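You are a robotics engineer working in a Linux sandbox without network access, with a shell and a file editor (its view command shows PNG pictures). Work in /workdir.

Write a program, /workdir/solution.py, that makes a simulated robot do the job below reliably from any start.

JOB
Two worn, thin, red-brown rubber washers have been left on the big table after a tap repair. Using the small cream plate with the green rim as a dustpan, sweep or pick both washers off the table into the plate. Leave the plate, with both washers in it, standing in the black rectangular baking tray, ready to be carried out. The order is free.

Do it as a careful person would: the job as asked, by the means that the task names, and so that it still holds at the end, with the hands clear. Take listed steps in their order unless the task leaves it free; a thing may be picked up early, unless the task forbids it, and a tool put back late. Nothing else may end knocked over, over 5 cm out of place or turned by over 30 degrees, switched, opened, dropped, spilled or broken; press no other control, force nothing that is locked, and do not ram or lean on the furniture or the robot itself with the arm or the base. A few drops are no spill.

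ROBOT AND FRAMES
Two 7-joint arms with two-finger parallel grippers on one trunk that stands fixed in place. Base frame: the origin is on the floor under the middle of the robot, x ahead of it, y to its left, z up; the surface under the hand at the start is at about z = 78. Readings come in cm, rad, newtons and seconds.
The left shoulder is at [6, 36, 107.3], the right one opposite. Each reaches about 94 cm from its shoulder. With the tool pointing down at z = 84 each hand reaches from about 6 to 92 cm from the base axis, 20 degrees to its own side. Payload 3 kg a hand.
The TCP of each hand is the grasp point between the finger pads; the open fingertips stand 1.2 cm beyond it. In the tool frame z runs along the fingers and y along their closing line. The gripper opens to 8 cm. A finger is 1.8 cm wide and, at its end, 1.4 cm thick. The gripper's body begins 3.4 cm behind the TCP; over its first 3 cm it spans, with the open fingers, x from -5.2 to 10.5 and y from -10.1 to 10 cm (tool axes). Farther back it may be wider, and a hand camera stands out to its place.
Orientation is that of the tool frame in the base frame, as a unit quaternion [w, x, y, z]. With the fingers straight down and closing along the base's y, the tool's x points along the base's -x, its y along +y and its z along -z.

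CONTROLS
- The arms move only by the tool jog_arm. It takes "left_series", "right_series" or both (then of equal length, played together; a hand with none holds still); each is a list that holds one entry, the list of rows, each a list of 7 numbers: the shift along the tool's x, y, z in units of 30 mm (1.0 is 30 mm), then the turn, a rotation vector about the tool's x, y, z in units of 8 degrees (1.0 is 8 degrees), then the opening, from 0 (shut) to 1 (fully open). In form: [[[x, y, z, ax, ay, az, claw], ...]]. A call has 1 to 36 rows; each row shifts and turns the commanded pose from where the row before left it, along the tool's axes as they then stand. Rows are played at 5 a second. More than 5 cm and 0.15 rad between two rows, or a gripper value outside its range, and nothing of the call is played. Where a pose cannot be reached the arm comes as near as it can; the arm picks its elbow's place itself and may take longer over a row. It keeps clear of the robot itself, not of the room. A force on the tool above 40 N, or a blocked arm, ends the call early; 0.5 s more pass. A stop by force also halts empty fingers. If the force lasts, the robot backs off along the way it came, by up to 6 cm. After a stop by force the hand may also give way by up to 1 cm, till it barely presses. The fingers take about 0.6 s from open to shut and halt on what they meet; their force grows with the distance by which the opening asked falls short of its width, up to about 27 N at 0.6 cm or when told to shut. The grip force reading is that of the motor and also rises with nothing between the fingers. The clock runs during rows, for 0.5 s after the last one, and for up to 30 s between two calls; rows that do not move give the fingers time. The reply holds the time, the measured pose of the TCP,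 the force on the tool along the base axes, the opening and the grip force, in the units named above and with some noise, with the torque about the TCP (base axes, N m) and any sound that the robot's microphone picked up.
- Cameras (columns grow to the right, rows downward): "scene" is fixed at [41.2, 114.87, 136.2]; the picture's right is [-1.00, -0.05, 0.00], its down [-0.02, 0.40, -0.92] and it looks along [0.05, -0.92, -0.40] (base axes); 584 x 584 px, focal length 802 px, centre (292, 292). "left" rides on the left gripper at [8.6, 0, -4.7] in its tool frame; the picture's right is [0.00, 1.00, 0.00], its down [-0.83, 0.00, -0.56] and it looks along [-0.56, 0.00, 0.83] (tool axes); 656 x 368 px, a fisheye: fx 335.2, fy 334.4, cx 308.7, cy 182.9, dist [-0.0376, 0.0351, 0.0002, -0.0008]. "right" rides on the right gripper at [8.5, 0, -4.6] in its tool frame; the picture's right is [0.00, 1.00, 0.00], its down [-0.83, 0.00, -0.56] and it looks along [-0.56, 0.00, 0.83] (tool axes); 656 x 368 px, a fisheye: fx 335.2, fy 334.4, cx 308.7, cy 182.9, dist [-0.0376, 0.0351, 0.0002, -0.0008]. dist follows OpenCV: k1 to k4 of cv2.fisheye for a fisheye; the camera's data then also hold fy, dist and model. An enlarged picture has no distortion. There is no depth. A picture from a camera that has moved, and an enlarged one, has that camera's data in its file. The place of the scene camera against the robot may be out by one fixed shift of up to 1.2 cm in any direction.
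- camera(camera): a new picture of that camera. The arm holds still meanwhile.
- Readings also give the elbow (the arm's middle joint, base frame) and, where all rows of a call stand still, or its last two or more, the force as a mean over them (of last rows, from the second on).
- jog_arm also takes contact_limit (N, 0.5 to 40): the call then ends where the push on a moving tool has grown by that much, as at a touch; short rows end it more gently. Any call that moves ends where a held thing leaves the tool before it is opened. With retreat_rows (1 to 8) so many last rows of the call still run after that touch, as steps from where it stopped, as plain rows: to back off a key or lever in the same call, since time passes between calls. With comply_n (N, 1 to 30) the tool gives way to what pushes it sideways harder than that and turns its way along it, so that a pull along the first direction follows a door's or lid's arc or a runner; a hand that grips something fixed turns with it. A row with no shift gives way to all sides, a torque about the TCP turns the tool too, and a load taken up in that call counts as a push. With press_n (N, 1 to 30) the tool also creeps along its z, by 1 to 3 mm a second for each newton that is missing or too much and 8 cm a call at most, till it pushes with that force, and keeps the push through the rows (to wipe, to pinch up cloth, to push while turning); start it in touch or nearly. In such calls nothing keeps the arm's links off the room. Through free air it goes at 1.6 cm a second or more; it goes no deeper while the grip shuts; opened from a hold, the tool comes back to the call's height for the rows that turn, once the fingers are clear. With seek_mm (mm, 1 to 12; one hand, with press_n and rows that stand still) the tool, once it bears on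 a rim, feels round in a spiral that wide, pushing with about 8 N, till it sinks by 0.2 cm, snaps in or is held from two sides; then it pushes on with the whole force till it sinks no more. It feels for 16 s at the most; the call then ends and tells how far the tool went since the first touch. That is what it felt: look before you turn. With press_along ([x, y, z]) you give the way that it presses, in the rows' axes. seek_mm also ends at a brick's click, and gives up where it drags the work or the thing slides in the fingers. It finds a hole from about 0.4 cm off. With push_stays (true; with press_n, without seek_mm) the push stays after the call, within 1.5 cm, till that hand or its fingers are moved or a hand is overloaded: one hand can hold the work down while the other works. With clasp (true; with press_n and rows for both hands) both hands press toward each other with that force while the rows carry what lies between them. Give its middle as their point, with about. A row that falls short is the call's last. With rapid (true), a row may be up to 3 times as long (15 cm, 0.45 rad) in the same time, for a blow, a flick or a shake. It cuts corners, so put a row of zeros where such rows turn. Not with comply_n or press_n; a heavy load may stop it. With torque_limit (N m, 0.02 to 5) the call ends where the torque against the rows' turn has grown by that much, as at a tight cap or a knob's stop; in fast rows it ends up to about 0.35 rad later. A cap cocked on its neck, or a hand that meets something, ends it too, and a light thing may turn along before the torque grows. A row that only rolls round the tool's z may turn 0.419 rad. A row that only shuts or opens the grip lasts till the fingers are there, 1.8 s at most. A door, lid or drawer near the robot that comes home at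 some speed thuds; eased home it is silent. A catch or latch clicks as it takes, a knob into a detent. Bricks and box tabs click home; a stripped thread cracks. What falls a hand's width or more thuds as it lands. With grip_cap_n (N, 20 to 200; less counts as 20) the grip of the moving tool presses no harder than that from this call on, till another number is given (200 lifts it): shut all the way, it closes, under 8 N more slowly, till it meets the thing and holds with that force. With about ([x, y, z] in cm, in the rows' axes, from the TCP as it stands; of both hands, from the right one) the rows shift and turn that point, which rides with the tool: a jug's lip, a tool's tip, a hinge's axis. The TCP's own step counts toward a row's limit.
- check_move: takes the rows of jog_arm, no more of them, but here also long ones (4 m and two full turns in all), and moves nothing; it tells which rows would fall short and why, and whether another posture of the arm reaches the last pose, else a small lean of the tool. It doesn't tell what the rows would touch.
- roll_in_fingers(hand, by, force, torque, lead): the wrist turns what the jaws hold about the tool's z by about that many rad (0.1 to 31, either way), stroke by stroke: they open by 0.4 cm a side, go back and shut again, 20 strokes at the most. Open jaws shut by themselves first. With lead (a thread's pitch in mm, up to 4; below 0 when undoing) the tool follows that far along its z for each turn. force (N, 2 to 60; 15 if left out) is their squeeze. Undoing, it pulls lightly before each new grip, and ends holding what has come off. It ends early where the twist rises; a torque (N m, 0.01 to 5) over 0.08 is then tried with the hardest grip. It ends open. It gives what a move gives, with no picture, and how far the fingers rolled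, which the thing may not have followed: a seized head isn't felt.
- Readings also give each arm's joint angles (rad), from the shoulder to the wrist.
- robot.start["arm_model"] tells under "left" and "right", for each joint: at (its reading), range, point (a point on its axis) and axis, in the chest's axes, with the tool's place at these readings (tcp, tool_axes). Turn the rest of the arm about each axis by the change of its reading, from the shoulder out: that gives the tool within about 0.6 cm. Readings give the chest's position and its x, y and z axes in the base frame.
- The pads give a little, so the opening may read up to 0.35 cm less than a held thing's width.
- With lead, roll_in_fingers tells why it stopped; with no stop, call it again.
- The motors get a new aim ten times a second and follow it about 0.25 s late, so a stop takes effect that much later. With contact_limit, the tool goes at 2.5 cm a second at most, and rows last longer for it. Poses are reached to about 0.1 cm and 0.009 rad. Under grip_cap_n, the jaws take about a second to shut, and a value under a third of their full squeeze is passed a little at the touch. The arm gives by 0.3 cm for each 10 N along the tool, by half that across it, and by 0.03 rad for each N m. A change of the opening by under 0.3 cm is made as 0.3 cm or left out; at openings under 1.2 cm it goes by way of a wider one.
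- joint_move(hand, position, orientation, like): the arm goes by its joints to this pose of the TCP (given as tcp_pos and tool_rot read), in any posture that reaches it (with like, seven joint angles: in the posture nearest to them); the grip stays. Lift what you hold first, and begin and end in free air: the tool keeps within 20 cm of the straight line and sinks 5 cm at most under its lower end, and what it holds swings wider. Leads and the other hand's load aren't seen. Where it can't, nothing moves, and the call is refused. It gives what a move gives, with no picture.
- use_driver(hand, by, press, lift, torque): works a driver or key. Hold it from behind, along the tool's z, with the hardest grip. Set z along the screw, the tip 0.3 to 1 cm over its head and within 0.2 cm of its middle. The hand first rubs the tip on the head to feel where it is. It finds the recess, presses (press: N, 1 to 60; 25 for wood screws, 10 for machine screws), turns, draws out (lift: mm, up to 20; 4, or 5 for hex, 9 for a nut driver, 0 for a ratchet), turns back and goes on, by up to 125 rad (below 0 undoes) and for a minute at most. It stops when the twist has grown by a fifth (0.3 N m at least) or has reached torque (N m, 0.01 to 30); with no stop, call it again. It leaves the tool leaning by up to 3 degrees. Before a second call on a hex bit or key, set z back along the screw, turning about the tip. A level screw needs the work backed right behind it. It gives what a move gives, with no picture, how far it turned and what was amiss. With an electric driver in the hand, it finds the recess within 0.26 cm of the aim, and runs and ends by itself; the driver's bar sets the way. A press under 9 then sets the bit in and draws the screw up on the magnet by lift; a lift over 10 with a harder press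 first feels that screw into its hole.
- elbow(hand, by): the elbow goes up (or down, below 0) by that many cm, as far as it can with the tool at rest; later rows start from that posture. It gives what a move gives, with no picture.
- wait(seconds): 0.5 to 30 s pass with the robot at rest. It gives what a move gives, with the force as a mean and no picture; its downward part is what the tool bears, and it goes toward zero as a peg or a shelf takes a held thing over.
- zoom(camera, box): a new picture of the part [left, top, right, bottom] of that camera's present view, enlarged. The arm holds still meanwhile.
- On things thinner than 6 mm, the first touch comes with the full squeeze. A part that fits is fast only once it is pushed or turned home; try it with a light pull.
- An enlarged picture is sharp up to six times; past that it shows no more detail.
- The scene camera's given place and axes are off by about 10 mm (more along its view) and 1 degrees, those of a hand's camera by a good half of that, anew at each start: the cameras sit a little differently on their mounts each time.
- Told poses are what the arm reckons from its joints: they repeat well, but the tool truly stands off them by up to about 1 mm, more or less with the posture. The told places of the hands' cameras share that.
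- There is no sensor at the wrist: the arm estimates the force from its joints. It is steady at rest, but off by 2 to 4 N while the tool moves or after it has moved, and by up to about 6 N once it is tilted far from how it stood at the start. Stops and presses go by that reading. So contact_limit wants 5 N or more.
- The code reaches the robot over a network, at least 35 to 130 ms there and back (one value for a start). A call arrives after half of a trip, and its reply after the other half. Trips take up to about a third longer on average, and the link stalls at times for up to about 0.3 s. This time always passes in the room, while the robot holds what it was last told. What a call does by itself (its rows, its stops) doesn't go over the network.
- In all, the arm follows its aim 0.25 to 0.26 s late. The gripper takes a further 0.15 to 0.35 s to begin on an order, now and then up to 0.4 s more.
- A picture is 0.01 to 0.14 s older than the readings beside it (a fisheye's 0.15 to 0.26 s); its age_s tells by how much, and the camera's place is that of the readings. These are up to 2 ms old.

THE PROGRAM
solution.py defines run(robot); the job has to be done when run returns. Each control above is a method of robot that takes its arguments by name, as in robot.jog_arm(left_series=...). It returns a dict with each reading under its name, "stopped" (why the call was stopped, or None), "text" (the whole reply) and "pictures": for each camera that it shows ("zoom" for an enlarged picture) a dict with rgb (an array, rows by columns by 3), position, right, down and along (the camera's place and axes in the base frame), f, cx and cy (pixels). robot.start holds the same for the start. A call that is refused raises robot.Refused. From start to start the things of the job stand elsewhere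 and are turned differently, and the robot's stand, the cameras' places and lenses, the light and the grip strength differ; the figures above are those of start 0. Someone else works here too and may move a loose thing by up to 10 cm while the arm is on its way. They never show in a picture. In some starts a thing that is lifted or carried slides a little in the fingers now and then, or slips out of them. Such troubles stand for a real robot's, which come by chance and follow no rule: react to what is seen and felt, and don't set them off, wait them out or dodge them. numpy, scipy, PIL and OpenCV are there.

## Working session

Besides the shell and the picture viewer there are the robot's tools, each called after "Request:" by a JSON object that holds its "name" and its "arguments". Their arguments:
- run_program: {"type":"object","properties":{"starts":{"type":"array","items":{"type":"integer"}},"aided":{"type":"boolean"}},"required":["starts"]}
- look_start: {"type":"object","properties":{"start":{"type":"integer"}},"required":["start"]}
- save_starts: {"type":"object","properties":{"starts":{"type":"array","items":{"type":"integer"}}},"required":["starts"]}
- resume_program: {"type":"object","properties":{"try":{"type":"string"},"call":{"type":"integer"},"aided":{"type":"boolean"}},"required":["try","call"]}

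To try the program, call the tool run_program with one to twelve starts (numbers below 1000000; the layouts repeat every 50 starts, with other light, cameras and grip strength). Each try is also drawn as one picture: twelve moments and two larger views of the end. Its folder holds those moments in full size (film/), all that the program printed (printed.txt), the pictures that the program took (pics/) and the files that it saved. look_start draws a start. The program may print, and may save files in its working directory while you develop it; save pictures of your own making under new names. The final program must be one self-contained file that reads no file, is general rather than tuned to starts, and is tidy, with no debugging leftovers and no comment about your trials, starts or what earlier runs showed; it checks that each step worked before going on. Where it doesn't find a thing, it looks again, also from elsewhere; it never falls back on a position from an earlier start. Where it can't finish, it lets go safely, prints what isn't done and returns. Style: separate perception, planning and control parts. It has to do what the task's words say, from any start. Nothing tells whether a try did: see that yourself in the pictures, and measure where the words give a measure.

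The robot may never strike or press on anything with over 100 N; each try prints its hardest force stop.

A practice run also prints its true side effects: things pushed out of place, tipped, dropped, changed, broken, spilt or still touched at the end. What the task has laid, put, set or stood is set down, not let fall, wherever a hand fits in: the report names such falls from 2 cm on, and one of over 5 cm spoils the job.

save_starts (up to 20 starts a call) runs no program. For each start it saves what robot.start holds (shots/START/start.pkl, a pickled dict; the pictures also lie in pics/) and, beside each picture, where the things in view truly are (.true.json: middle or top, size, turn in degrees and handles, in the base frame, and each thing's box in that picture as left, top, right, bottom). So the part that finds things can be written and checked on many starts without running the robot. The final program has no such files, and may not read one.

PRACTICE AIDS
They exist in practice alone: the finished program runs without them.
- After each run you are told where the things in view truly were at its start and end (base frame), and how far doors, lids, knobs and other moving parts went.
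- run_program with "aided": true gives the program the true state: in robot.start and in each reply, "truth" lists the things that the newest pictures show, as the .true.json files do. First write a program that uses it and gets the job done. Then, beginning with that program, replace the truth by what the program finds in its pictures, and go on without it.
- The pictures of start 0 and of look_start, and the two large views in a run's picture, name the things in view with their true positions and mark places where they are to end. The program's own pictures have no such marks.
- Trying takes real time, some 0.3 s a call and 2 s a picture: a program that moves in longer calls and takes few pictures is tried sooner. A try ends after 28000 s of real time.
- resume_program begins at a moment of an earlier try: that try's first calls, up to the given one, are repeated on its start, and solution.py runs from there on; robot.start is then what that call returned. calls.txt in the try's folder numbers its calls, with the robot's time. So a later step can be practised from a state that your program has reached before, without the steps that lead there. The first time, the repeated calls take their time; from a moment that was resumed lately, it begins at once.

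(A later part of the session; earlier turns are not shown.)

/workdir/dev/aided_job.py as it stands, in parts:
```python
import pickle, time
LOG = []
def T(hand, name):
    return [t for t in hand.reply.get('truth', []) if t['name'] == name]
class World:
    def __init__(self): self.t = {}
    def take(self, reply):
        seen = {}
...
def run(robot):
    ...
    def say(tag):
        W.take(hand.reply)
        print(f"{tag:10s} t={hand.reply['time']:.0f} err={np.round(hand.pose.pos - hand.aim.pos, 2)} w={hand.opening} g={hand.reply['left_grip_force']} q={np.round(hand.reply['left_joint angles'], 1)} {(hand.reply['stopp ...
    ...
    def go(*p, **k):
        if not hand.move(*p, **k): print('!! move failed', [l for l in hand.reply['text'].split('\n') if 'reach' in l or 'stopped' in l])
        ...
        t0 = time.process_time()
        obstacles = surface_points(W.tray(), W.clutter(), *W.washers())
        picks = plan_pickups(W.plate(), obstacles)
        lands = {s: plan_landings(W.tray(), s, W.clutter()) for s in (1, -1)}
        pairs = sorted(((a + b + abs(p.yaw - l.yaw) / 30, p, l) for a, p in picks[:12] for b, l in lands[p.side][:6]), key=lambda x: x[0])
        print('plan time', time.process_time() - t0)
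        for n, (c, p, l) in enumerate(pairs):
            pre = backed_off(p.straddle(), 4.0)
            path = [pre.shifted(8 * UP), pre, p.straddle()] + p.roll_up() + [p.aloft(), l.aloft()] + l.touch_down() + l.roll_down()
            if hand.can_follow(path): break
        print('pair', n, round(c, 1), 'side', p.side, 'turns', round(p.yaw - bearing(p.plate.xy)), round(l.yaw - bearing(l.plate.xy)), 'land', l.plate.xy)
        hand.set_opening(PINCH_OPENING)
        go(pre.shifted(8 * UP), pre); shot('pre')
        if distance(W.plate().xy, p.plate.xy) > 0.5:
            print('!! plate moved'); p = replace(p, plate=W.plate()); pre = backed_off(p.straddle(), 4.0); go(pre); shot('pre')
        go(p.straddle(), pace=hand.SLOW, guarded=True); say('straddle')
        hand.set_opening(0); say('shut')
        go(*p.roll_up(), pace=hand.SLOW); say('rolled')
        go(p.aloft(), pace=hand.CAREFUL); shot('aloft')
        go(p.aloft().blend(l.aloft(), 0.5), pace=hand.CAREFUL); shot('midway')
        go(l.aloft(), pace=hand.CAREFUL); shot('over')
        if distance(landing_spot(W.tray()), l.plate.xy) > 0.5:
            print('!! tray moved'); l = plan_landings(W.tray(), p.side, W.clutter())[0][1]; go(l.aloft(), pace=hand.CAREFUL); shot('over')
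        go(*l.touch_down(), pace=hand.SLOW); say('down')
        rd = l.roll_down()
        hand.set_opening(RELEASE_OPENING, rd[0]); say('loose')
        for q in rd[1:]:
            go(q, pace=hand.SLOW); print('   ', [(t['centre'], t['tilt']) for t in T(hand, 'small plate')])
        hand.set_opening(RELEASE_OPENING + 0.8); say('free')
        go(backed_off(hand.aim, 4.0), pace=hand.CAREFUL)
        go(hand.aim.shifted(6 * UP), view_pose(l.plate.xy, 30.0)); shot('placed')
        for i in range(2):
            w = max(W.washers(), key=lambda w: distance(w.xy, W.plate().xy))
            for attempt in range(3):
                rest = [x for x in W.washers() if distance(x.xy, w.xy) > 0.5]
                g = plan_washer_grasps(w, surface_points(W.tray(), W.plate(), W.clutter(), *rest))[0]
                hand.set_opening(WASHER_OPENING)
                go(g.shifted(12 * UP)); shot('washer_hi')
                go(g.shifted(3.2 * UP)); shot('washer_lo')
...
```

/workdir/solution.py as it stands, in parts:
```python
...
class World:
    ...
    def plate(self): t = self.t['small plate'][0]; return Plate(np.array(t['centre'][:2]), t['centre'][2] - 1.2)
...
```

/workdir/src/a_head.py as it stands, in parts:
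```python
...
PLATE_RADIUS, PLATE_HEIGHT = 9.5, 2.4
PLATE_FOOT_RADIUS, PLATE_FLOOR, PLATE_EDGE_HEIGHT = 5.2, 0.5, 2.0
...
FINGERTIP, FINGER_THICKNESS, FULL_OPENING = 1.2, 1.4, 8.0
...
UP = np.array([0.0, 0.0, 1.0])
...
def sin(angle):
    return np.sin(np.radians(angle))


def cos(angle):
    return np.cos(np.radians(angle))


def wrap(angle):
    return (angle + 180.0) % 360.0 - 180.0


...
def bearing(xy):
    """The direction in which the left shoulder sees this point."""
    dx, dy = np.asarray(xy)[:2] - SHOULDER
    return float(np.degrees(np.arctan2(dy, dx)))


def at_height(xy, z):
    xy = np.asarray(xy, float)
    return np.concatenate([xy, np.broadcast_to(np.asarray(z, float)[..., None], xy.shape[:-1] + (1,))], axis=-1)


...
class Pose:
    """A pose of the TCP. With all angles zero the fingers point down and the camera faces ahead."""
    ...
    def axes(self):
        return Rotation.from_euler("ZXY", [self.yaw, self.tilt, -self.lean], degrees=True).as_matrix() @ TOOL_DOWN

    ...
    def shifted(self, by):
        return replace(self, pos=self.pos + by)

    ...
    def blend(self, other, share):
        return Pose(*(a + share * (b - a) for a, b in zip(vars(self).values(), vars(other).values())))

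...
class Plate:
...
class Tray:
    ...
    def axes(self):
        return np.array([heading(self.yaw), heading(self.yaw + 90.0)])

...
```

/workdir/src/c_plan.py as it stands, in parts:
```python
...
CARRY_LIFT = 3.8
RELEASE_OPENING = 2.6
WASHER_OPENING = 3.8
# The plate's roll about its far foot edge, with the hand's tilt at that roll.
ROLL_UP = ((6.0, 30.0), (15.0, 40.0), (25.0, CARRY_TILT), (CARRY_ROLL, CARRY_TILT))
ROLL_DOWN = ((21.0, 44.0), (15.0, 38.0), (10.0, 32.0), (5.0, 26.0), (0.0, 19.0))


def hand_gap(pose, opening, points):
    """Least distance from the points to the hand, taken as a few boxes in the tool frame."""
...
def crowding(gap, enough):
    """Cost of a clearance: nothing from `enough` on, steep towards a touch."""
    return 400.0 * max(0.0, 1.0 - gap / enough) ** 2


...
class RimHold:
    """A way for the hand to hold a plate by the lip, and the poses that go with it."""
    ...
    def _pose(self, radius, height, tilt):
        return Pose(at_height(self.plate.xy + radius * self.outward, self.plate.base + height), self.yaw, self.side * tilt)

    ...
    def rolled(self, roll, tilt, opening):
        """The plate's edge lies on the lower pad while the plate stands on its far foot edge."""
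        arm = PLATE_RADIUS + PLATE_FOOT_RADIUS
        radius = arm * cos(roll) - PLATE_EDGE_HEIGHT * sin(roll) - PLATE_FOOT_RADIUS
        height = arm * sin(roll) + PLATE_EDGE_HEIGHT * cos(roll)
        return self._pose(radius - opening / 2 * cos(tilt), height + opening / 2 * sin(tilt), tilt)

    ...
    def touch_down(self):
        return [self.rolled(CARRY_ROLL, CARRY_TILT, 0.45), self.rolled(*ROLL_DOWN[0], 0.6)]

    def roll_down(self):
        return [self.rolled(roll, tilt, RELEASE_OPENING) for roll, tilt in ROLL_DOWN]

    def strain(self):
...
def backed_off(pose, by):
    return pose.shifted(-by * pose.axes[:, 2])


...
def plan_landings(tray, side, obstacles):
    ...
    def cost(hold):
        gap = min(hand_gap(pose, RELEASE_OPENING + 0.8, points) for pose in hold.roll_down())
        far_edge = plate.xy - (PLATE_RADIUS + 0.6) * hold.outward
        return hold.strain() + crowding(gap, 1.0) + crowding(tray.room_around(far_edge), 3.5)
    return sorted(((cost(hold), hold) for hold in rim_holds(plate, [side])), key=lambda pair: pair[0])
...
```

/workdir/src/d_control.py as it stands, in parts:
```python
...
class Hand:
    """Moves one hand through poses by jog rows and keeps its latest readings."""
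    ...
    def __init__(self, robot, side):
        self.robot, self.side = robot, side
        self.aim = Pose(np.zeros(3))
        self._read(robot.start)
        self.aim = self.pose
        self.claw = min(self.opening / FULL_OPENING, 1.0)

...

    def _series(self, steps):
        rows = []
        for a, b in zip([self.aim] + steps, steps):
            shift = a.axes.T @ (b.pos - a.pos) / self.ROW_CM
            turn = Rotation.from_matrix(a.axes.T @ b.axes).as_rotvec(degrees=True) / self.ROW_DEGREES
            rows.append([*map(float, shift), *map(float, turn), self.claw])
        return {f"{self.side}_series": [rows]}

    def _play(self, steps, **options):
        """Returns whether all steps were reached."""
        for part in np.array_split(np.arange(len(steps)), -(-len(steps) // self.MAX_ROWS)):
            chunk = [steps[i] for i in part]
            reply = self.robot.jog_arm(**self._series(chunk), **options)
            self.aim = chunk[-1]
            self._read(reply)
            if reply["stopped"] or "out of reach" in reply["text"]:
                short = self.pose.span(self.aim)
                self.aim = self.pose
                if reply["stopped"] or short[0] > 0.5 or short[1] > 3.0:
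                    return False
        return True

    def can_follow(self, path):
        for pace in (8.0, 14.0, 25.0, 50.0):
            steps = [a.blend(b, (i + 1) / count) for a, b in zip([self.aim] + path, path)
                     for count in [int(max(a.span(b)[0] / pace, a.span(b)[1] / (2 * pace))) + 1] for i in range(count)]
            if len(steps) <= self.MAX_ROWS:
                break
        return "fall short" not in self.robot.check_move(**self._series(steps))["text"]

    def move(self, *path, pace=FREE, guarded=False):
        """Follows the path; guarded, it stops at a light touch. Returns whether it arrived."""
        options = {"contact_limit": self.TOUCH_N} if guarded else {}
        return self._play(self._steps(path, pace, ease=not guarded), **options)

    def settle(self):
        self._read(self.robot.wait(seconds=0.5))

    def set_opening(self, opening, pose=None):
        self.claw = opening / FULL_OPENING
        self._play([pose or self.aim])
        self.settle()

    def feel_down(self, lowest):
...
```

```bash
cd /workdir; python3 - <<'E'
p='src/c_plan.py'; s=open(p).read()
s=s.replace('''RELEASE_OPENING = 2.6
''','')
s=s.replace('''ROLL_DOWN = ((21.0, 44.0), (15.0, 38.0), (10.0, 32.0), (5.0, 26.0), (0.0, 19.0))
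''','''# The same on the way down, with the opening: the wider it is, the flatter the lower pad may lie.
ROLL_DOWN = ((23.0, 47.0, 1.3), (17.0, 46.0, 4.6), (11.0, 43.0, 8.0), (5.5, 34.0, 8.0), (0.0, 24.0, 8.0))
''')
s=s.replace('''self.rolled(*ROLL_DOWN[0], 0.6)]''','''self.rolled(*ROLL_DOWN[0][:2], 0.5)]''')
s=s.replace('''        return [self.rolled(roll, tilt, RELEASE_OPENING) for roll, tilt in ROLL_DOWN]
''','''        """Poses, each with its opening, that let the edge down on the lower pad."""
        return [(self.rolled(*stage), stage[2]) for stage in ROLL_DOWN]

    def let_go(self):
        """Takes the lower finger out from under the lip."""
        aside = self.roll_down()[-1][0].shifted(at_height(0.5 * self.outward, 0.1))
        return [aside, backed_off(aside, 4.0)]
''')
s=s.replace('''        gap = min(hand_gap(pose, RELEASE_OPENING + 0.8, points) for pose in hold.roll_down())''','''        stages = hold.roll_down() + [(hold.let_go()[0], FULL_OPENING)]
        gap = min(hand_gap(pose, opening, points) for pose, opening in stages)''')
s=s.replace('crowding(gap, 1.0) + crowding(tray','crowding(gap, 0.6) + crowding(tray')
open(p,'w').write(s)
p='src/d_control.py'; s=open(p).read()
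s=s.replace('''    def _series(self, steps):
        rows = []
        for a, b in zip([self.aim] + steps, steps):''','''    def _series(self, steps, openings):
        rows = []
        for a, b, opening in zip([self.aim] + steps, steps, openings):''')
s=s.replace('''*map(float, turn), self.claw])''','''*map(float, turn), float(opening / FULL_OPENING)])''')
s=s.replace('''    def _play(self, steps, **options):
        """Returns whether all steps were reached."""
''','''    def _play(self, steps, openings=None, **options):
        """Returns whether all steps were reached."""
        openings = np.full(len(steps), self.asked_opening) if openings is None else np.asarray(openings)
''')
s=s.replace('''self._series(chunk), **options)
            self.aim = chunk[-1]''','''self._series(chunk, openings[part]), **options)
            self.aim, self.asked_opening = chunk[-1], openings[part[-1]]''')
s=s.replace('self.claw = min(self.opening / FULL_OPENING, 1.0)','self.asked_opening = min(self.opening, FULL_OPENING)')
s=s.replace('self._series(steps))["text"]','self._series(steps, [self.asked_opening] * len(steps)))["text"]')
s=s.replace('''    def set_opening(self, opening, pose=None):
        self.claw = opening / FULL_OPENING
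        self._play([pose or self.aim])
        self.settle()
''','''    def set_opening(self, opening):
        self._play([self.aim], [opening])
        self.settle()

    def move_while_opening(self, stages, rows_each=8):
        """Goes through (pose, opening) stages with the arm and the fingers in step."""
        shares = np.arange(1, rows_each + 1) / rows_each
        legs = list(zip(stages, stages[1:]))
        steps = [a.blend(b, share) for (a, _), (b, _) in legs for share in shares]
        openings = [a + share * (b - a) for (_, a), (_, b) in legs for share in shares]
        return self._play([stages[0][0]] + steps, [stages[0][1]] + openings)
''')
open(p,'w').write(s)
p='dev/aided_job.py'; s=open(p).read()
s=s.replace('''        hand.set_opening(RELEASE_OPENING, rd[0]); say('loose')
        for q in rd[1:]:
            go(q, pace=hand.SLOW); print('   ', [(t['centre'], t['tilt']) for t in T(hand, 'small plate')])
        hand.set_opening(RELEASE_OPENING + 0.8); say('free')
        go(backed_off(hand.aim, 4.0), pace=hand.CAREFUL)
''','''        for a, b in zip(rd, rd[1:]):
            if not hand.move_while_opening([a, b]): print('!! roll down', hand.reply['stopped'])
            say('roll')
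        go(*l.let_go(), pace=hand.SLOW); say('free')
''')
s=s.replace("+ l.touch_down() + l.roll_down()","+ l.touch_down() + [q for q, _ in l.roll_down()]")
s=s.replace("LOG = []","""LOG = []
import builtins
_f = open('log.txt', 'w')
def print(*a):
    builtins.print(*a, file=_f, flush=True)
    if str(a[0]).startswith('!!'): builtins.print(str(a)[:150])""")
open(p,'w').write(s)
E
cat src/a_head.py src/c_plan.py src/d_control.py dev/aided_job.py > solution.py; python3 -c "import solution"; rm -f log.txt
```

```text
(no output)
```

Request:
{"name": "run_program", "arguments": {"starts": [0,1,2,3,8,10,21,23], "aided": true}}

```text
start 0: the program ran to its end; ended at 178 s after 109 calls; force stops 0; side effects: none; picture: runs/009_start0/film.png
truly, at the start (base frame, cm): tap washer middle [57.6, 4.8, 78.1], turned -25.0 degrees; small plate middle [37.0, -21.6, 79.2], turned -133.0 degrees; tap washer middle [63.8, -14.4, 78.1], turned 45.0 degrees; baking tray middle [73.0, 16.0, 79.2], turned -53.0 degrees; empty carboy middle [72.4, -40.0, 103.0], turned 103.0 degrees; cork middle [65.7, -9.1, 79.2], turned 45.0 degrees; carboy cap middle [72.8, -41.7, 127.0], turned 45.0 degrees
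truly, at the end (base frame, cm): tap washer middle [40.3, -21.3, 78.6], turned -36.0 degrees; small plate middle [38.7, -22.1, 79.2], turned -130.0 degrees; tap washer middle [48.8, -14.6, 78.1], turned -141.0 degrees; baking tray middle [73.0, 16.0, 79.2], turned -53.0 degrees; cork middle [65.7, -9.1, 79.2], turned 45.0 degrees
('!! move failed', ['stopped in row 8 (left hand): the held thing left the tool; the commanded pose is now the measured one'])
('!! move failed', ['stopped in row 17 (left hand): the held thing left the tool; the commanded pose is now the measured one'])

start 1: the program ran to its end; ended at 172 s after 112 calls; force stops 0; side effects: oven tin is still touched; picture: runs/009_start1/film.png
truly, at the start (base frame, cm): tap washer middle [67.8, 3.9, 78.1], turned -120.0 degrees; small plate middle [48.9, -21.7, 79.2], turned 176.0 degrees; tap washer middle [54.5, -2.6, 78.1], turned -39.0 degrees; baking tray middle [81.1, 13.6, 79.2], turned 136.0 degrees; cork middle [72.8, -9.1, 79.2], turned 45.0 degrees; empty carboy middle [79.5, -40.0, 103.0], turned 103.0 degrees; disc player plug middle [92.3, 42.1, 81.2], turned 45.0 degrees
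truly, at the end (base frame, cm): tap washer middle [67.3, 3.5, 78.1], turned -111.0 degrees; small plate middle [79.7, 12.8, 79.6], turned 146.0 degrees; tap washer middle [54.5, -2.6, 78.1], turned -39.0 degrees; baking tray middle [78.2, 12.9, 79.2], turned 137.0 degrees; cork middle [72.8, -9.1, 79.2], turned 45.0 degrees
he arm can: row 3 (row 3: joint 5, 6 at its end (1 is at the shoulder); short by 1.
('!! move failed', ['left hand out of reach, approached as far as the arm can: row 4 (row 4: joint 5, 6 at its end (1 is at the shoulder); short by 0.
('!! move failed', ['left hand out of reach, approached as far as the arm can: row 5 (row 5: joint 5, 6 at its end (1 is at the shoulder); short by 0.
('!! move failed', ['left hand out of reach, approached as far as the arm can: row 4 (row 4: joint 5, 6 at its end (1 is at the shoulder); short by 0.
('!! move failed', ['left hand out of reach, approached as far as the arm can: row 3 (row 3: joint 5, 6 at its end (1 is at the shoulder); short by 0.
('!! move failed', ['left hand out of reach, approached as far as the arm can: row 16 (row 16: joint 5, 6 at its end (1 is at the shoulder); short by 
('!! move failed', ['left hand out of reach, approached as far as the arm can: row 4 (row 4: joint 5, 6 at its end (1 is at the shoulder); short by 0.
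('!! move failed', ['left hand out of reach, approached as far as the arm can: row 2 (row 2: joint 5, 6 at its end (1 is at the shoulder); short by 0.
('!! move failed', ['left hand out of reach, approached as far as the arm can: row 1 (row 1: joint 5, 6 at its end (1 is at the shoulder); short by 0.
('!! move failed', ['left hand out of reach, approached as far as the arm can: row 1 (row 1: joint 5, 6 at its end (1 is at the shoulder); short by 0.
('!! move failed', ['left hand out of reach, approached as far as the arm can: row 2 (row 2: joint 5, 6 at its end (1 is at the shoulder); short by 0.
('!! move failed', ['left hand out of reach, approached as far as the arm can: row 3 (row 3: joint 5, 6 at its end (1 is at the shoulder); short by 0.
('!! move failed', ['left hand out of reach, approached as far as the arm can: row 3 (row 3: joint 5, 6 at its end (1 is at the shoulder); short by 0.
('!! move failed', ['left hand out of reach, approached as far as the arm can: row 2 (row 2: joint 5, 6 at its end (1 is at the shoulder); short by 0.
('!! move failed', ['left hand out of reach, approached as far as the arm can: row 1 (row 1: joint 5, 6 at its end (1 is at the shoulder); short by 0.
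('!! move failed', ['left hand out of reach, approached as far as the arm can: row 3 (row 3: joint 5, 6 at its end (1 is at the shoulder); short by 0.
('!! move failed', ['left hand out of reach, approached as far as the arm can: row 2 (row 2: joint 5, 6 at its end (1 is at the shoulder); short by 0.

start 2: the program ran to its end; ended at 167 s after 111 calls; force stops 0; side effects: none; picture: runs/009_start2/film.png
truly, at the start (base frame, cm): tap washer middle [62.2, 8.6, 78.1], turned -32.0 degrees; small plate middle [52.2, -19.8, 79.2], turned -54.0 degrees; tap washer middle [47.0, 2.7, 78.1], turned 149.0 degrees; baking tray middle [82.4, 15.8, 79.2], turned 126.0 degrees; empty carboy middle [76.0, -43.5, 103.0], turned 103.0 degrees; cork middle [69.2, -12.7, 79.2], turned 45.0 degrees; disc player plug middle [88.8, 38.5, 81.2], turned 45.0 degrees; glass stopper middle [89.5, -36.1, 84.7], turned 45.0 degrees
truly, at the end (base frame, cm): tap washer middle [62.2, 8.6, 78.1], turned -32.0 degrees; small plate middle [81.0, 16.0, 79.6], turned -82.0 degrees; tap washer middle [47.0, 2.7, 78.1], turned 149.0 degrees; baking tray middle [82.4, 15.8, 79.2], turned 126.0 degrees; cork middle [69.2, -12.7, 79.2], turned 45.0 degrees; disc player plug middle [88.8, 38.5, 81.2], turned 45.0 degrees
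he arm can: row 3 (row 3: joint 5, 6 at its end (1 is at the shoulder); short by 2.
('!! move failed', ['left hand out of reach, approached as far as the arm can: row 6 (row 6: joint 5, 6 at its end (1 is at the shoulder); short by 0.
('!! move failed', ['left hand out of reach, approached as far as the arm can: row 6 (row 6: joint 5, 6 at its end (1 is at the shoulder); short by 0.
('!! move failed', ['left hand out of reach, approached as far as the arm can: row 4 (row 4: joint 5, 6 at its end (1 is at the shoulder); short by 0.
('!! move failed', ['left hand out of reach, approached as far as the arm can: row 3 (row 3: joint 5, 6 at its end (1 is at the shoulder); short by 0.
('!! move failed', ['left hand out of reach, approached as far as the arm can: row 2 (row 2: joint 5, 6 at its end (1 is at the shoulder); short by 0.
('!! move failed', ['left hand out of reach, approached as far as the arm can: row 4 (row 4: joint 5, 6 at its end (1 is at the shoulder); short by 0.
('!! move failed', ['left hand out of reach, approached as far as the arm can: row 2 (row 2: joint 5, 6 at its end (1 is at the shoulder); short by 1.
('!! move failed', ['left hand out of reach, approached as far as the arm can: row 2 (row 2: joint 5, 6 at its end (1 is at the shoulder); short by 2.
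('!! move failed', ['left hand out of reach, approached as far as the arm can: row 2 (row 2: joint 5, 6 at its end (1 is at the shoulder); short by 2.
('!! move failed', ["stopped in row 3 (left hand): the force on the tool changed by as much as was asked; the commanded pose now lies on the row's lin
('!! move failed', ['left hand out of reach, approached as far as the arm can: row 2 (row 2: joint 5, 6 at its end (1 is at the shoulder); short by 0.
('!! move failed', ['left hand out of reach, approached as far as the arm can: row 3 (row 3: joint 5, 6 at its end (1 is at the shoulder); short by 0.
('!! move failed', ['left hand out of reach, approached as far as the arm can: row 3 (row 3: joint 5, 6 at its end (1 is at the shoulder); short by 0.
('!! move failed', ['left hand out of reach, approached as far as the arm can: row 2 (row 2: joint 5, 6 at its end (1 is at the shoulder); short by 0.
('!! move failed', ['left hand out of reach, approached as far as the arm can: row 3 (row 3: joint 5, 6 at its end (1 is at the shoulder); short by 0.
('!! move failed', ['left hand out of reach, approached as far as the arm can: row 2 (row 2: joint 5, 6 at its end (1 is at the shoulder); short by 1.

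start 3: the program ran to its end; ended at 170 s after 109 calls; force stops 1, the hardest at 40 N; side effects: none; picture: runs/009_start3/film.png
truly, at the start (base frame, cm): tap washer middle [59.1, 3.5, 78.1], turned -56.0 degrees; small plate middle [37.5, -18.9, 79.2], turned -28.0 degrees; tap washer middle [47.2, 13.4, 78.1], turned -137.0 degrees; baking tray middle [81.2, 12.6, 79.2], turned -122.0 degrees; cork middle [65.7, -9.1, 79.2], turned 45.0 degrees; empty carboy middle [72.4, -40.0, 103.0], turned 103.0 degrees; glass stopper middle [86.0, -32.5, 84.7], turned 45.0 degrees; disc player plug middle [85.2, 42.1, 81.2], turned 45.0 degrees; toy drone middle [94.3, -27.1, 79.5], turned 49.0 degrees
truly, at the end (base frame, cm): tap washer middle [38.0, -20.0, 78.6], turned -43.0 degrees; small plate middle [39.6, -19.2, 79.2], turned -35.0 degrees; tap washer middle [41.0, -18.2, 78.6], turned -157.0 degrees; baking tray middle [81.2, 12.6, 79.2], turned -122.0 degrees; cork middle [65.7, -9.1, 79.2], turned 45.0 degrees
('!! move failed', ['stopped in row 9 (left hand): the held thing left the tool; the commanded pose is now the measured one'])

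start 8: the program ran to its end; ended at 168 s after 109 calls; force stops 0; side effects: none; picture: runs/009_start8/film.png
truly, at the start (base frame, cm): tap washer middle [61.7, -1.2, 78.1], turned 116.0 degrees; small plate middle [45.2, -30.9, 79.2], turned -139.0 degrees; tap washer middle [53.0, -20.2, 78.1], turned -37.0 degrees; baking tray middle [78.7, 9.4, 79.2], turned 121.0 degrees; cork middle [65.7, -16.2, 79.2], turned 45.0 degrees; empty carboy middle [72.4, -47.0, 103.0], turned 103.0 degrees
truly, at the end (base frame, cm): tap washer middle [44.8, -29.8, 78.6], turned 91.0 degrees; small plate middle [45.7, -31.2, 79.2], turned -138.0 degrees; tap washer middle [43.1, -32.7, 78.6], turned -57.0 degrees; baking tray middle [78.7, 9.4, 79.2], turned 121.0 degrees; cork middle [65.7, -16.2, 79.2], turned 45.0 degrees; empty carboy middle [72.4, -47.0, 103.0], turned 103.0 degrees
('!! move failed', ['stopped in row 4 (left hand): the held thing left the tool; the commanded pose is now the measured one'])

start 10: the program ran to its end; ended at 169 s after 109 calls; force stops 0; side effects: none; picture: runs/009_start10/film.png
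truly, at the start (base frame, cm): tap washer middle [56.0, 12.2, 78.1], turned -90.0 degrees; small plate middle [57.1, -25.8, 79.2], turned 163.0 degrees; tap washer middle [45.0, -1.1, 78.1], turned -54.0 degrees; baking tray middle [63.5, 28.3, 79.2], turned 0.0 degrees; cork middle [67.9, 5.0, 79.2], turned 90.0 degrees; empty carboy middle [94.5, -12.0, 103.0], turned 148.0 degrees; wrapped sweet middle [90.6, 34.0, 80.8], turned -52.0 degrees; disc player plug middle [45.5, 55.0, 81.2], turned 90.0 degrees; wrapped sweet middle [89.3, 37.7, 79.2], turned -77.0 degrees; wrapped sweet middle [88.9, 41.5, 80.8], turned -102.0 degrees; wrapped sweet middle [92.4, 38.1, 82.4], turned -98.0 degrees; wrapped sweet middle [93.8, 32.0, 79.2], turned -28.0 degrees; wrapped sweet middle [92.5, 38.8, 80.8], turned -80.0 degrees; wrapped sweet middle [92.4, 39.5, 79.2], turned -89.0 degrees
truly, at the end (base frame, cm): tap washer middle [56.8, -24.6, 78.6], turned -85.0 degrees; small plate middle [58.6, -26.8, 79.2], turned 161.0 degrees; tap washer middle [56.7, -26.5, 78.8], turned -60.0 degrees; baking tray middle [63.5, 28.3, 79.2], turned 0.0 degrees; cork middle [67.9, 5.0, 79.2], turned 90.0 degrees; empty carboy middle [94.5, -12.0, 103.0], turned 148.0 degrees
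('!! move failed', ['stopped in row 8 (left hand): the held thing left the tool; the commanded pose is now the measured one'])
('!! move failed', ['left hand out of reach, approached as far as the arm can: row 7 (row 7: the arm is stretched; short by 0.9 cm and 0.0 rad)'])
('!! move failed', ['left hand out of reach, approached as far as the arm can: row 2 (row 2: the arm is stretched; short by 0.5 cm and 0.0 rad)'])
('!! move failed', ['left hand out of reach, approached as far as the arm can: row 2 (row 2: the arm is stretched; short by 1.2 cm and 0.0 rad)'])
('!! move failed', ['left hand out of reach, approached as far as the arm can: row 3 (row 3: the arm is stretched; short by 2.4 cm and 0.0 rad)'])

start 21: the program ran to its end; ended at 184 s after 109 calls; force stops 0; side effects: none; picture: runs/009_start21/film.png
truly, at the start (base frame, cm): tap washer middle [34.5, 39.5, 78.1], turned -87.0 degrees; small plate middle [49.5, 5.9, 79.2], turned -94.0 degrees; tap washer middle [31.3, 23.9, 78.1], turned -66.0 degrees; baking tray middle [43.5, 58.5, 79.2], turned 10.0 degrees; empty carboy middle [79.5, 18.0, 103.0], turned 148.0 degrees; cork middle [52.9, 35.0, 79.2], turned 90.0 degrees
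truly, at the end (base frame, cm): tap washer middle [44.7, 56.6, 79.0], turned -55.0 degrees; small plate middle [43.0, 57.6, 79.6], turned -108.0 degrees; tap washer middle [42.2, 59.0, 79.0], turned -10.0 degrees; baking tray middle [43.5, 58.5, 79.2], turned 10.0 degrees; cork middle [52.9, 35.0, 79.2], turned 90.0 degrees; disc player plug middle [30.5, 85.0, 81.2], turned 90.0 degrees

start 23: the program ran to its end; ended at 177 s after 109 calls; force stops 1, the hardest at 52 N; side effects: none; picture: runs/009_start23/film.png
truly, at the start (base frame, cm): tap washer middle [37.6, 39.6, 78.1], turned 90.0 degrees; small plate middle [45.0, 5.4, 79.2], turned -61.0 degrees; tap washer middle [37.0, 31.8, 78.1], turned 176.0 degrees; baking tray middle [38.2, 59.8, 79.2], turned -17.0 degrees; empty carboy middle [79.5, 18.0, 103.0], turned 148.0 degrees; cork middle [52.9, 35.0, 79.2], turned 90.0 degrees; disc player plug middle [30.5, 85.0, 81.2], turned 90.0 degrees
truly, at the end (base frame, cm): tap washer middle [45.6, 4.7, 78.6], turned 54.0 degrees; small plate middle [44.8, 3.3, 79.2], turned -57.0 degrees; tap washer middle [43.7, 2.0, 78.6], turned 114.0 degrees; baking tray middle [38.2, 59.8, 79.2], turned -17.0 degrees; cork middle [52.9, 35.0, 79.2], turned 90.0 degrees; empty carboy middle [79.5, 18.0, 103.0], turned 148.0 degrees
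('!! move failed', ['stopped in row 9 (left hand): the held thing left the tool; the commanded pose is now the measured one'])
```

```bash
cd /workdir; for s in 0 3 8 10 23 1 21; do echo == $s; sed -n '/^pair/,/^placed/p' runs/009_start$s/log.txt | sed 's/ tray.*//' | tr '\n' '|' | sed 's/|      / /g' | tr '|' '\n' | grep -v '^midway\|^pre ' | sed 's/err=\[[^]]*\]//' | cut -c1-170 | head -$([ $s = 1 -o $s = 21 ] && echo 16 || echo 5); done
```

```text
== 0
pair 0 8.2 side 1 turns -50 -100 land [73. 16.]
straddle   t=41  w=3.01 g=0.1 q=[ 1.   0.5  0.2  2.1 -1.2  0.4  0.2]  plate[37.0, -21.6, 79.2]/0
shut       t=43  w=1.82 g=27.2 q=[ 1.   0.5  0.2  2.1 -1.2  0.4  0.3]  plate[37.1, -21.7, 79.3]/1
!! move failed ['stopped in row 8 (left hand): the held thing left the tool; the commanded pose is now the measured one']
rolled     t=45  w=0.0 g=21.0 q=[ 1.   0.5  0.1  2.1 -1.3  0.4  0.4] stopped in row 8 (left hand): the held thing left the tool;  plate[38.7, -22.1, 79.2]/0
== 3
pair 0 9.5 side 1 turns -30 -30 land [79.0583615 10.4936179]
straddle   t=43  w=3.05 g=0.1 q=[ 0.9  0.6  0.3  2.  -1.   0.6  0.5]  plate[37.5, -18.9, 79.2]/0
shut       t=45  w=1.94 g=27.5 q=[ 1.   0.6  0.3  2.  -1.1  0.6  0.5]  plate[37.6, -19.0, 79.2]/0
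!! move failed ['stopped in row 9 (left hand): the held thing left the tool; the commanded pose is now the measured one']
rolled     t=47  w=0.0 g=19.6 q=[ 1.   0.5  0.3  2.1 -1.1  0.7  0.6] stopped in row 9 (left hand): the held thing left the tool;  plate[39.6, -19.2, 79.2]/0
== 8
pair 0 17.1 side 1 turns -60 -70 land [78.23044366  9.57180466]
straddle   t=40  w=3.0 g=0.0 q=[ 0.9  0.8  0.2  1.8 -0.9  0.4 -0.2]  plate[45.2, -30.9, 79.2]/0
shut       t=42  w=1.89 g=32.9 q=[ 1.   0.8  0.1  1.8 -0.9  0.4 -0.2]  plate[45.2, -31.0, 79.3]/1
rolled     t=48  w=0.41 g=32.7 q=[ 1.2  0.7 -0.2  1.8 -1.5  0.3  0.4]  plate[46.3, -31.5, 81.6]/27
!! move failed ['stopped in row 4 (left hand): the held thing left the tool; the commanded pose is now the measured one']
== 10
pair 0 13.5 side 1 turns -70 -20 land [63.5 28.3]
straddle   t=40  w=3.02 g=0.1 q=[ 0.6  0.8  0.3  1.7 -1.   0.4 -0.4]  plate[57.1, -25.8, 79.2]/0
shut       t=42  w=1.73 g=33.8 q=[ 0.6  0.8  0.3  1.7 -1.   0.4 -0.4]  plate[57.2, -25.9, 79.3]/1
!! move failed ['stopped in row 8 (left hand): the held thing left the tool; the commanded pose is now the measured one']
rolled     t=44  w=0.0 g=25.0 q=[ 0.7  0.8  0.2  1.7 -1.1  0.3 -0.3] stopped in row 8 (left hand): the held thing left the tool;  plate[58.6, -26.8, 79.2]/0
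== 23
pair 0 11.6 side -1 turns 20 10 land [38.2 59.8]
straddle   t=47  w=2.97 g=0.0 q=[-0.3  0.4  0.7  2.5  0.4  0.3 -0.4]  plate[45.0, 5.4, 79.2]/0
shut       t=49  w=2.05 g=27.0 q=[-0.3  0.4  0.7  2.5  0.4  0.3 -0.4]  plate[45.0, 5.2, 79.3]/1
!! move failed ['stopped in row 9 (left hand): the held thing left the tool; the commanded pose is now the measured one']
rolled     t=51  w=0.0 g=21.3 q=[-0.4  0.4  0.8  2.5  0.5  0.4 -0.5] stopped in row 9 (left hand): the held thing left the tool;  plate[44.8, 3.3, 79.2]/0
== 1
pair 0 9.9 side 1 turns -50 -120 land [79.66257756 14.02873852]
straddle   t=42  w=3.04 g=0.0 q=[ 0.8  0.7  0.2  1.9 -1.   0.5  0.1]  plate[48.9, -21.7, 79.2]/0
shut       t=45  w=1.8 g=37.8 q=[ 0.8  0.7  0.2  1.9 -1.1  0.5  0.1]  plate[48.9, -21.7, 79.3]/1
rolled     t=52  w=0.37 g=37.9 q=[ 1.1  0.5 -0.   1.9 -1.5  0.6  0.6]  plate[50.0, -21.8, 81.9]/26
aloft      t=54  w=0.37 g=38.2 q=[ 1.   0.5  0.   2.  -1.5  0.6  0.5]  plate[50.0, -21.8, 85.6]/26
over       t=67  w=0.37 g=37.7 q=[-0.3  0.9  0.4  1.3 -2.5 -0.5  0.2]  plate[80.5, 13.3, 86.0]/26
down       t=72  w=0.37 g=38.0 q=[-0.3  1.   0.5  1.4 -2.5 -0.4  0. ]  plate[80.3, 13.6, 81.6]/24
roll       t=74  w=4.62 g=0.1 q=[-0.3  1.   0.4  1.3 -2.5 -0.4  0.1]  plate[80.5, 13.5, 80.9]/15
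roll       t=77  w=7.97 g=0.0 q=[-0.1  1.   0.3  1.2 -2.5 -0.5  0.2]  plate[80.6, 13.3, 79.6]/0
roll       t=79  w=7.97 g=0.0 q=[-0.1  1.1  0.3  1.1 -2.8 -0.6  0.6]  plate[80.6, 13.3, 79.6]/0
!! roll down None
roll       t=81  w=7.97 g=0.1 q=[-0.   1.1  0.3  1.1 -2.9 -0.6  0.6]  plate[80.6, 13.3, 79.6]/0
!! move failed ['left hand out of reach, approached as far as the arm can: row 8 (row 8: joint 5, 6 at its end (1 is at the shoulder); short by 0.3 cm and 0.035 rad)']
free       t=84  w=7.97 g=0.0 q=[-0.   1.   0.2  1.1 -2.9 -0.6  0.6]  plate[80.6, 13.3, 79.6]/0
!! move failed ['left hand out of reach, approached as far as the arm can: row 4 (row 4: joint 5, 6 at its end (1 is at the shoulder); short by 0.8 cm and 0.017 rad)']
placed     t=86  w=7.97 g=0.1 q=[ 0.   1.   0.2  1.1 -2.8 -0.6  0.6] 
== 21
pair 0 17.1 side -1 turns 20 -60 land [43.5 58.5]
straddle   t=46  w=2.94 g=0.1 q=[-0.1  0.4  0.4  2.4  0.6  0.4 -0.5]  plate[49.5, 5.9, 79.2]/0
shut       t=48  w=1.82 g=21.2 q=[-0.1  0.4  0.5  2.4  0.6  0.4 -0.5]  plate[49.5, 5.8, 79.2]/0
rolled     t=55  w=0.4 g=21.0 q=[-0.3  0.4  0.6  2.3  0.9  0.8 -0.8]  plate[49.2, 4.8, 81.6]/27
aloft      t=57  w=0.4 g=21.4 q=[-0.4  0.3  0.7  2.3  1.   0.8 -0.7]  plate[49.3, 4.8, 85.5]/27
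over       t=71  w=0.4 g=20.8 q=[-0.9  0.5  0.2  1.8  0.2  1.6 -1.3]  plate[42.9, 57.4, 85.9]/27
down       t=75  w=0.4 g=21.1 q=[-0.9  0.6  0.2  1.7  0.2  1.6 -1.3]  plate[43.2, 57.8, 81.6]/24
roll       t=78  w=4.65 g=0.5 q=[-0.9  0.6  0.2  1.8  0.2  1.5 -1.3]  plate[43.0, 57.6, 80.9]/16
roll       t=80  w=7.99 g=0.2 q=[-0.8  0.6  0.2  1.9  0.2  1.4 -1.3]  plate[43.0, 57.4, 79.6]/0
roll       t=82  w=7.99 g=0.1 q=[-0.8  0.5  0.2  2.   0.2  1.2 -1.3]  plate[43.0, 57.4, 79.6]/0
roll       t=85  w=7.99 g=0.0 q=[-0.8  0.4  0.1  2.1  0.1  1.  -1.3]  plate[43.0, 57.4, 79.6]/0
free       t=89  w=7.99 g=0.1 q=[-0.8  0.4  0.1  2.1  0.1  1.1 -1.2]  plate[43.0, 57.4, 79.6]/0
placed     t=94  w=7.99 g=0.0 q=[-0.9 -0.7  0.3  2.7  0.2  1.2 -0.2] 
```

```bash
cd /workdir; cat > dev/rig.py <<'E'
import builtins
_f = open('log.txt', 'w')
def log(*a): builtins.print(*a, file=_f, flush=True)
def tplate(hand):
    t = [t for t in hand.reply['truth'] if t['name'] == 'small plate'][0]
    ext = t['foot_top_z'][1] - t['foot_top_z'][0]
    phi = np.degrees(np.arcsin(min(1, ext / np.hypot(19, 2.4))) - np.arctan2(2.4, 19))
    return np.array(t['centre']), phi, t
def state(hand, hold):
    c, phi, t = tplate(hand)
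    u = at_height(hold.outward, 0.0)
    E = c + (9.5 * cos(phi) - 0.85 * sin(phi)) * u + (9.5 * sin(phi) + 0.85 * cos(phi)) * UP
    A = hand.pose.axes
    loc = (E - hand.pose.pos) @ A
    yo = loc[1] * np.sign(A[:, 1] @ u)
    d = (c[:2] - hold.plate.xy) @ hold.outward
    return f"[φ{phi:.0f} θ{abs(hand.pose.tilt):.0f} w{hand.opening:.1f} s{1.2 - loc[2]:.2f} g{hand.opening / 2 - yo:.1f} d{d:.1f}]"
def pad_pose(hold, roll, tilt, opening, s=1.2, inward=0.0):
    p = hold.rolled(roll, tilt, opening)
    return p.shifted((s - 1.2) * p.axes[:, 2] - at_height(inward * hold.outward, 0.0))
def straddle(hold, tilt, opening, gap=0.35, floor=0.12):
    h = floor + (opening / 2 + FINGER_THICKNESS) * sin(tilt) + FINGERTIP * cos(tilt)
    r = PLATE_RADIUS + ((h - PLATE_EDGE_HEIGHT) * sin(tilt) - opening / 2 + gap) / cos(tilt)
    return hold._pose(r, h, tilt)
def approach(hand, hold, tilt, opening, **k):
    hand.set_opening(opening)
    g = straddle(hold, tilt, opening, **k)
    hand.move(backed_off(g, 4).shifted(4 * UP), backed_off(g, 3))
    hand.move(g, pace=hand.SLOW, guarded=True)
    return g
def leave(hand, hold):
    if hand.asked_opening < 2.5: hand.set_opening(3.4)
    a = hand.aim.shifted(at_height(0.5 * hold.outward, 0.1))
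    hand.move(a, backed_off(a, 4), backed_off(a, 4).shifted(5 * UP), pace=hand.CAREFUL)
def begin(robot):
    hand, other = Hand(robot, 'left'), Hand(robot, 'right')
    other.move(other.aim.shifted([-8, 0, 3]), Pose(np.array([28.0, -42.0, 116.0])))
    return hand
def new_hold(hand, turn, side=1):
    c, _, t = tplate(hand)
    h = RimHold(Plate(c[:2], 78.0), bearing(c) + turn, side)
    return h, f"relyaw {wrap(h.yaw - t['yaw']) % 90:.0f}"
E
cat > dev/e5.py <<'E'
def run(robot):
    hand = begin(robot)
    for variant, turn in (('A', -50), ('B', -50), ('C', -50), ('A', -42), ('B', -42), ('C', -42)):
        hold, info = new_hold(hand, turn)
        out = []
        if variant == 'A':
            approach(hand, hold, 24, 3.0); out.append(state(hand, hold))
            hand.set_opening(0); out.append(state(hand, hold) + f"F{hand.reply['left_grip_force']}")
            for roll, tilt in ((2, 26), (4, 28), (6, 30), (10, 35), (15, 40), (25, 47)):
                ok = hand.move(hold.rolled(roll, tilt, np.interp(roll, (0, 25), (1.9, 0.45))), pace=hand.SLOW); out.append(state(hand, hold))
                if not ok: break
        else:
            if variant == 'B': stages = [(0, 40, 8), (5, 42, 6.5), (10, 44, 5), (16, 46, 3.3), (22, 48, 1.6)]
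            else: stages = [(0, 29, 3.0), (5, 35, 3.0), (10, 42, 3.0), (16, 47, 3.0), (22, 49, 1.6)]
            g = approach(hand, hold, stages[0][1], stages[0][2]); out.append(state(hand, hold))
            prev = (g, stages[0][2])
            for st in stages[1:]:
                nxt = (pad_pose(hold, *st, s=1.3), st[2])
                hand.move_while_opening([prev, nxt], 5); prev = nxt; out.append(state(hand, hold))
            hand.set_opening(0); out.append(state(hand, hold))
            ok = hand.opening > 0.2
        if ok:
            hand.move(hold.rolled(28, 47, 0.45), hold.rolled(28, 47, 0.45).shifted(1.0 * UP), pace=hand.SLOW); out.append('AIR' + state(hand, hold))
            for roll, tilt in ((25, 47), (20, 46), (15, 43), (11, 39), (7, 34)):
                ok = hand.move(hold.rolled(roll, tilt, np.interp(roll, (0, 25), (1.5, 0.45))), pace=hand.SLOW); out.append(state(hand, hold))
                if not ok: break
        log(variant, info, ' '.join(out))
        leave(hand, hold)
E
cat src/a_head.py src/c_plan.py src/d_control.py dev/rig.py dev/e5.py > solution.py
```

```text
(no output)
```

Request:
{"name": "run_program", "arguments": {"starts": [0,3], "aided": true}}

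```text
start 0: the program ran to its end; ended at 142 s after 85 calls; force stops 0; side effects: none; picture: runs/010_start0/film.png
truly, at the start (base frame, cm): tap washer middle [57.6, 4.8, 78.1], turned -25.0 degrees; small plate middle [37.0, -21.6, 79.2], turned -133.0 degrees; tap washer middle [63.8, -14.4, 78.1], turned 45.0 degrees; baking tray middle [73.0, 16.0, 79.2], turned -53.0 degrees; empty carboy middle [72.4, -40.0, 103.0], turned 103.0 degrees; cork middle [65.7, -9.1, 79.2], turned 45.0 degrees; carboy cap middle [72.8, -41.7, 127.0], turned 45.0 degrees
truly, at the end (base frame, cm): tap washer middle [57.6, 4.8, 78.1], turned -25.0 degrees; small plate middle [44.9, -23.4, 79.2], turned -122.0 degrees; tap washer middle [63.8, -14.4, 78.1], turned 45.0 degrees; baking tray middle [73.0, 16.0, 79.2], turned -53.0 degrees; cork middle [65.7, -9.1, 79.2], turned 45.0 degrees; empty carboy middle [72.4, -40.0, 103.0], turned 103.0 degrees

start 3: the program ran to its end; ended at 120 s after 75 calls; force stops 0; side effects: none; picture: runs/010_start3/film.png
truly, at the start (base frame, cm): tap washer middle [59.1, 3.5, 78.1], turned -56.0 degrees; small plate middle [37.5, -18.9, 79.2], turned -28.0 degrees; tap washer middle [47.2, 13.4, 78.1], turned -137.0 degrees; baking tray middle [81.2, 12.6, 79.2], turned -122.0 degrees; cork middle [65.7, -9.1, 79.2], turned 45.0 degrees; empty carboy middle [72.4, -40.0, 103.0], turned 103.0 degrees; glass stopper middle [86.0, -32.5, 84.7], turned 45.0 degrees; disc player plug middle [85.2, 42.1, 81.2], turned 45.0 degrees; toy drone middle [94.3, -27.1, 79.5], turned 49.0 degrees
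truly, at the end (base frame, cm): tap washer middle [59.1, 3.5, 78.1], turned -56.0 degrees; small plate middle [45.1, -20.1, 79.2], turned -19.0 degrees; tap washer middle [47.2, 13.4, 78.1], turned -137.0 degrees; baking tray middle [81.2, 12.6, 79.2], turned -122.0 degrees; cork middle [65.7, -9.1, 79.2], turned 45.0 degrees
```

```bash
cd /workdir; for d in $(ls -d runs/* | tail -2); do echo $d; cat $d/log.txt; done
```

```text
runs/010_start0
A relyaw 21 [φ0 θ24 w3.0 s1.37 g0.4 d0.0] [φ1 θ25 w2.0 s1.40 g-0.0 d-0.0]F27.5 [φ3 θ27 w1.7 s1.29 g0.0 d-0.1] [φ0 θ28 w0.0 s-0.42 g0.1 d-1.8]
B relyaw 17 [φ0 θ40 w8.0 s0.98 g0.3 d0.0] [φ2 θ42 w6.5 s0.38 g-0.0 d-0.8] [φ0 θ44 w5.0 s-0.93 g-1.4 d-1.2] [φ0 θ46 w3.3 s-1.47 g-2.8 d-1.2] [φ0 θ48 w1.6 s-1.85 g-4.4 d-1.2] [φ0 θ48 w0.0 s-1.84 g-5.2 d-1.2]
C relyaw 16 [φ0 θ29 w3.0 s1.15 g0.4 d0.0] [φ2 θ35 w3.0 s0.56 g-0.0 d-0.5] [φ8 θ42 w3.0 s0.39 g0.1 d-0.9] [φ0 θ47 w3.0 s-1.57 g-2.9 d-1.2] [φ0 θ49 w1.6 s-1.82 g-4.3 d-1.2] [φ0 θ49 w0.0 s-1.82 g-5.1 d-1.2]
A relyaw 22 [φ0 θ24 w3.0 s1.29 g0.4 d0.0] [φ1 θ25 w2.0 s1.32 g-0.1 d0.0]F27.0 [φ3 θ27 w1.6 s1.22 g0.0 d-0.2] [φ3 θ28 w1.1 s0.69 g0.0 d-0.6] [φ6 θ31 w1.0 s0.75 g0.2 d-0.8] [φ11 θ35 w0.8 s0.90 g0.4 d-0.9] [φ18 θ40 w0.6 s0.94 g0.7 d-1.1] [φ31 θ47 w0.4 s0.84 g1.4 d-1.6] AIR[φ41 θ47 w0.4 s0.69 g2.0 d-1.5] [φ32 θ47 w0.4 s0.81 g1.4 d-1.5] [φ25 θ47 w0.5 s0.85 g1.0 d-1.3] [φ18 θ44 w0.5 s0.77 g0.7 d-1.2] [φ13 θ39 w0.6 s0.65 g0.4 d-1.1] [φ7 θ35 w0.6 s0.44 g0.2 d-1.0]
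B relyaw 21 [φ0 θ40 w8.0 s1.01 g0.4 d0.0] [φ4 θ42 w6.5 s0.63 g0.2 d-0.7] [φ0 θ44 w5.0 s-1.00 g-1.2 d-1.3] [φ0 θ46 w3.3 s-1.60 g-2.7 d-1.3] [φ0 θ48 w1.6 s-1.96 g-4.3 d-1.3] [φ0 θ48 w0.0 s-1.96 g-5.1 d-1.3]
C relyaw 22 [φ0 θ29 w3.0 s1.13 g0.3 d0.0] [φ3 θ35 w3.0 s0.52 g0.0 d-0.6] [φ9 θ42 w3.0 s0.37 g0.3 d-1.1] [φ0 θ47 w3.0 s-1.80 g-2.6 d-1.6] [φ0 θ49 w1.6 s-2.06 g-4.2 d-1.6] [φ0 θ49 w0.0 s-2.07 g-5.0 d-1.6]
runs/010_start3
A relyaw 8 [φ0 θ24 w3.0 s1.33 g0.4 d0.0] [φ0 θ25 w1.9 s1.24 g-0.2 d-0.1]F28.0 [φ1 θ27 w1.4 s0.95 g-0.3 d-0.3] [φ0 θ28 w0.0 s-0.22 g-0.1 d-1.5]
B relyaw 11 [φ0 θ40 w8.0 s1.03 g0.3 d0.0] [φ2 θ42 w6.5 s0.58 g-0.1 d-0.5] [φ0 θ44 w5.0 s-0.96 g-1.3 d-1.2] [φ0 θ46 w3.4 s-1.48 g-2.8 d-1.2] [φ0 θ48 w1.6 s-1.81 g-4.4 d-1.2] [φ0 θ48 w0.0 s-1.81 g-5.2 d-1.2]
C relyaw 12 [φ0 θ29 w3.0 s1.19 g0.4 d0.0] [φ2 θ35 w3.0 s0.38 g-0.2 d-0.5] [φ0 θ42 w3.0 s-1.03 g-1.3 d-1.1] [φ0 θ47 w3.0 s-1.46 g-2.9 d-1.1] [φ0 θ49 w1.6 s-1.68 g-4.4 d-1.1] [φ0 θ49 w0.0 s-1.67 g-5.2 d-1.1]
A relyaw 20 [φ0 θ24 w3.0 s1.29 g0.4 d0.0] [φ1 θ25 w2.0 s1.35 g-0.0 d-0.0]F27.7 [φ2 θ27 w1.6 s1.04 g-0.1 d-0.1] [φ0 θ28 w0.0 s-0.43 g0.2 d-1.8]
B relyaw 9 [φ0 θ40 w8.0 s1.02 g0.3 d0.0] [φ2 θ42 w6.5 s0.59 g-0.1 d-0.5] [φ0 θ44 w5.0 s-0.92 g-1.4 d-1.1] [φ0 θ46 w3.3 s-1.52 g-2.8 d-1.1] [φ0 θ48 w1.6 s-1.80 g-4.5 d-1.1] [φ0 θ48 w0.0 s-1.79 g-5.3 d-1.1]
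C relyaw 11 [φ0 θ29 w3.0 s1.16 g0.4 d0.0] [φ2 θ35 w3.0 s0.53 g-0.1 d-0.4] [φ8 θ42 w3.0 s0.37 g0.0 d-0.9] [φ0 θ47 w3.0 s-1.37 g-3.0 d-1.0] [φ0 θ49 w1.6 s-1.64 g-4.5 d-1.0] [φ0 θ49 w0.0 s-1.64 g-5.3 d-1.0]
```

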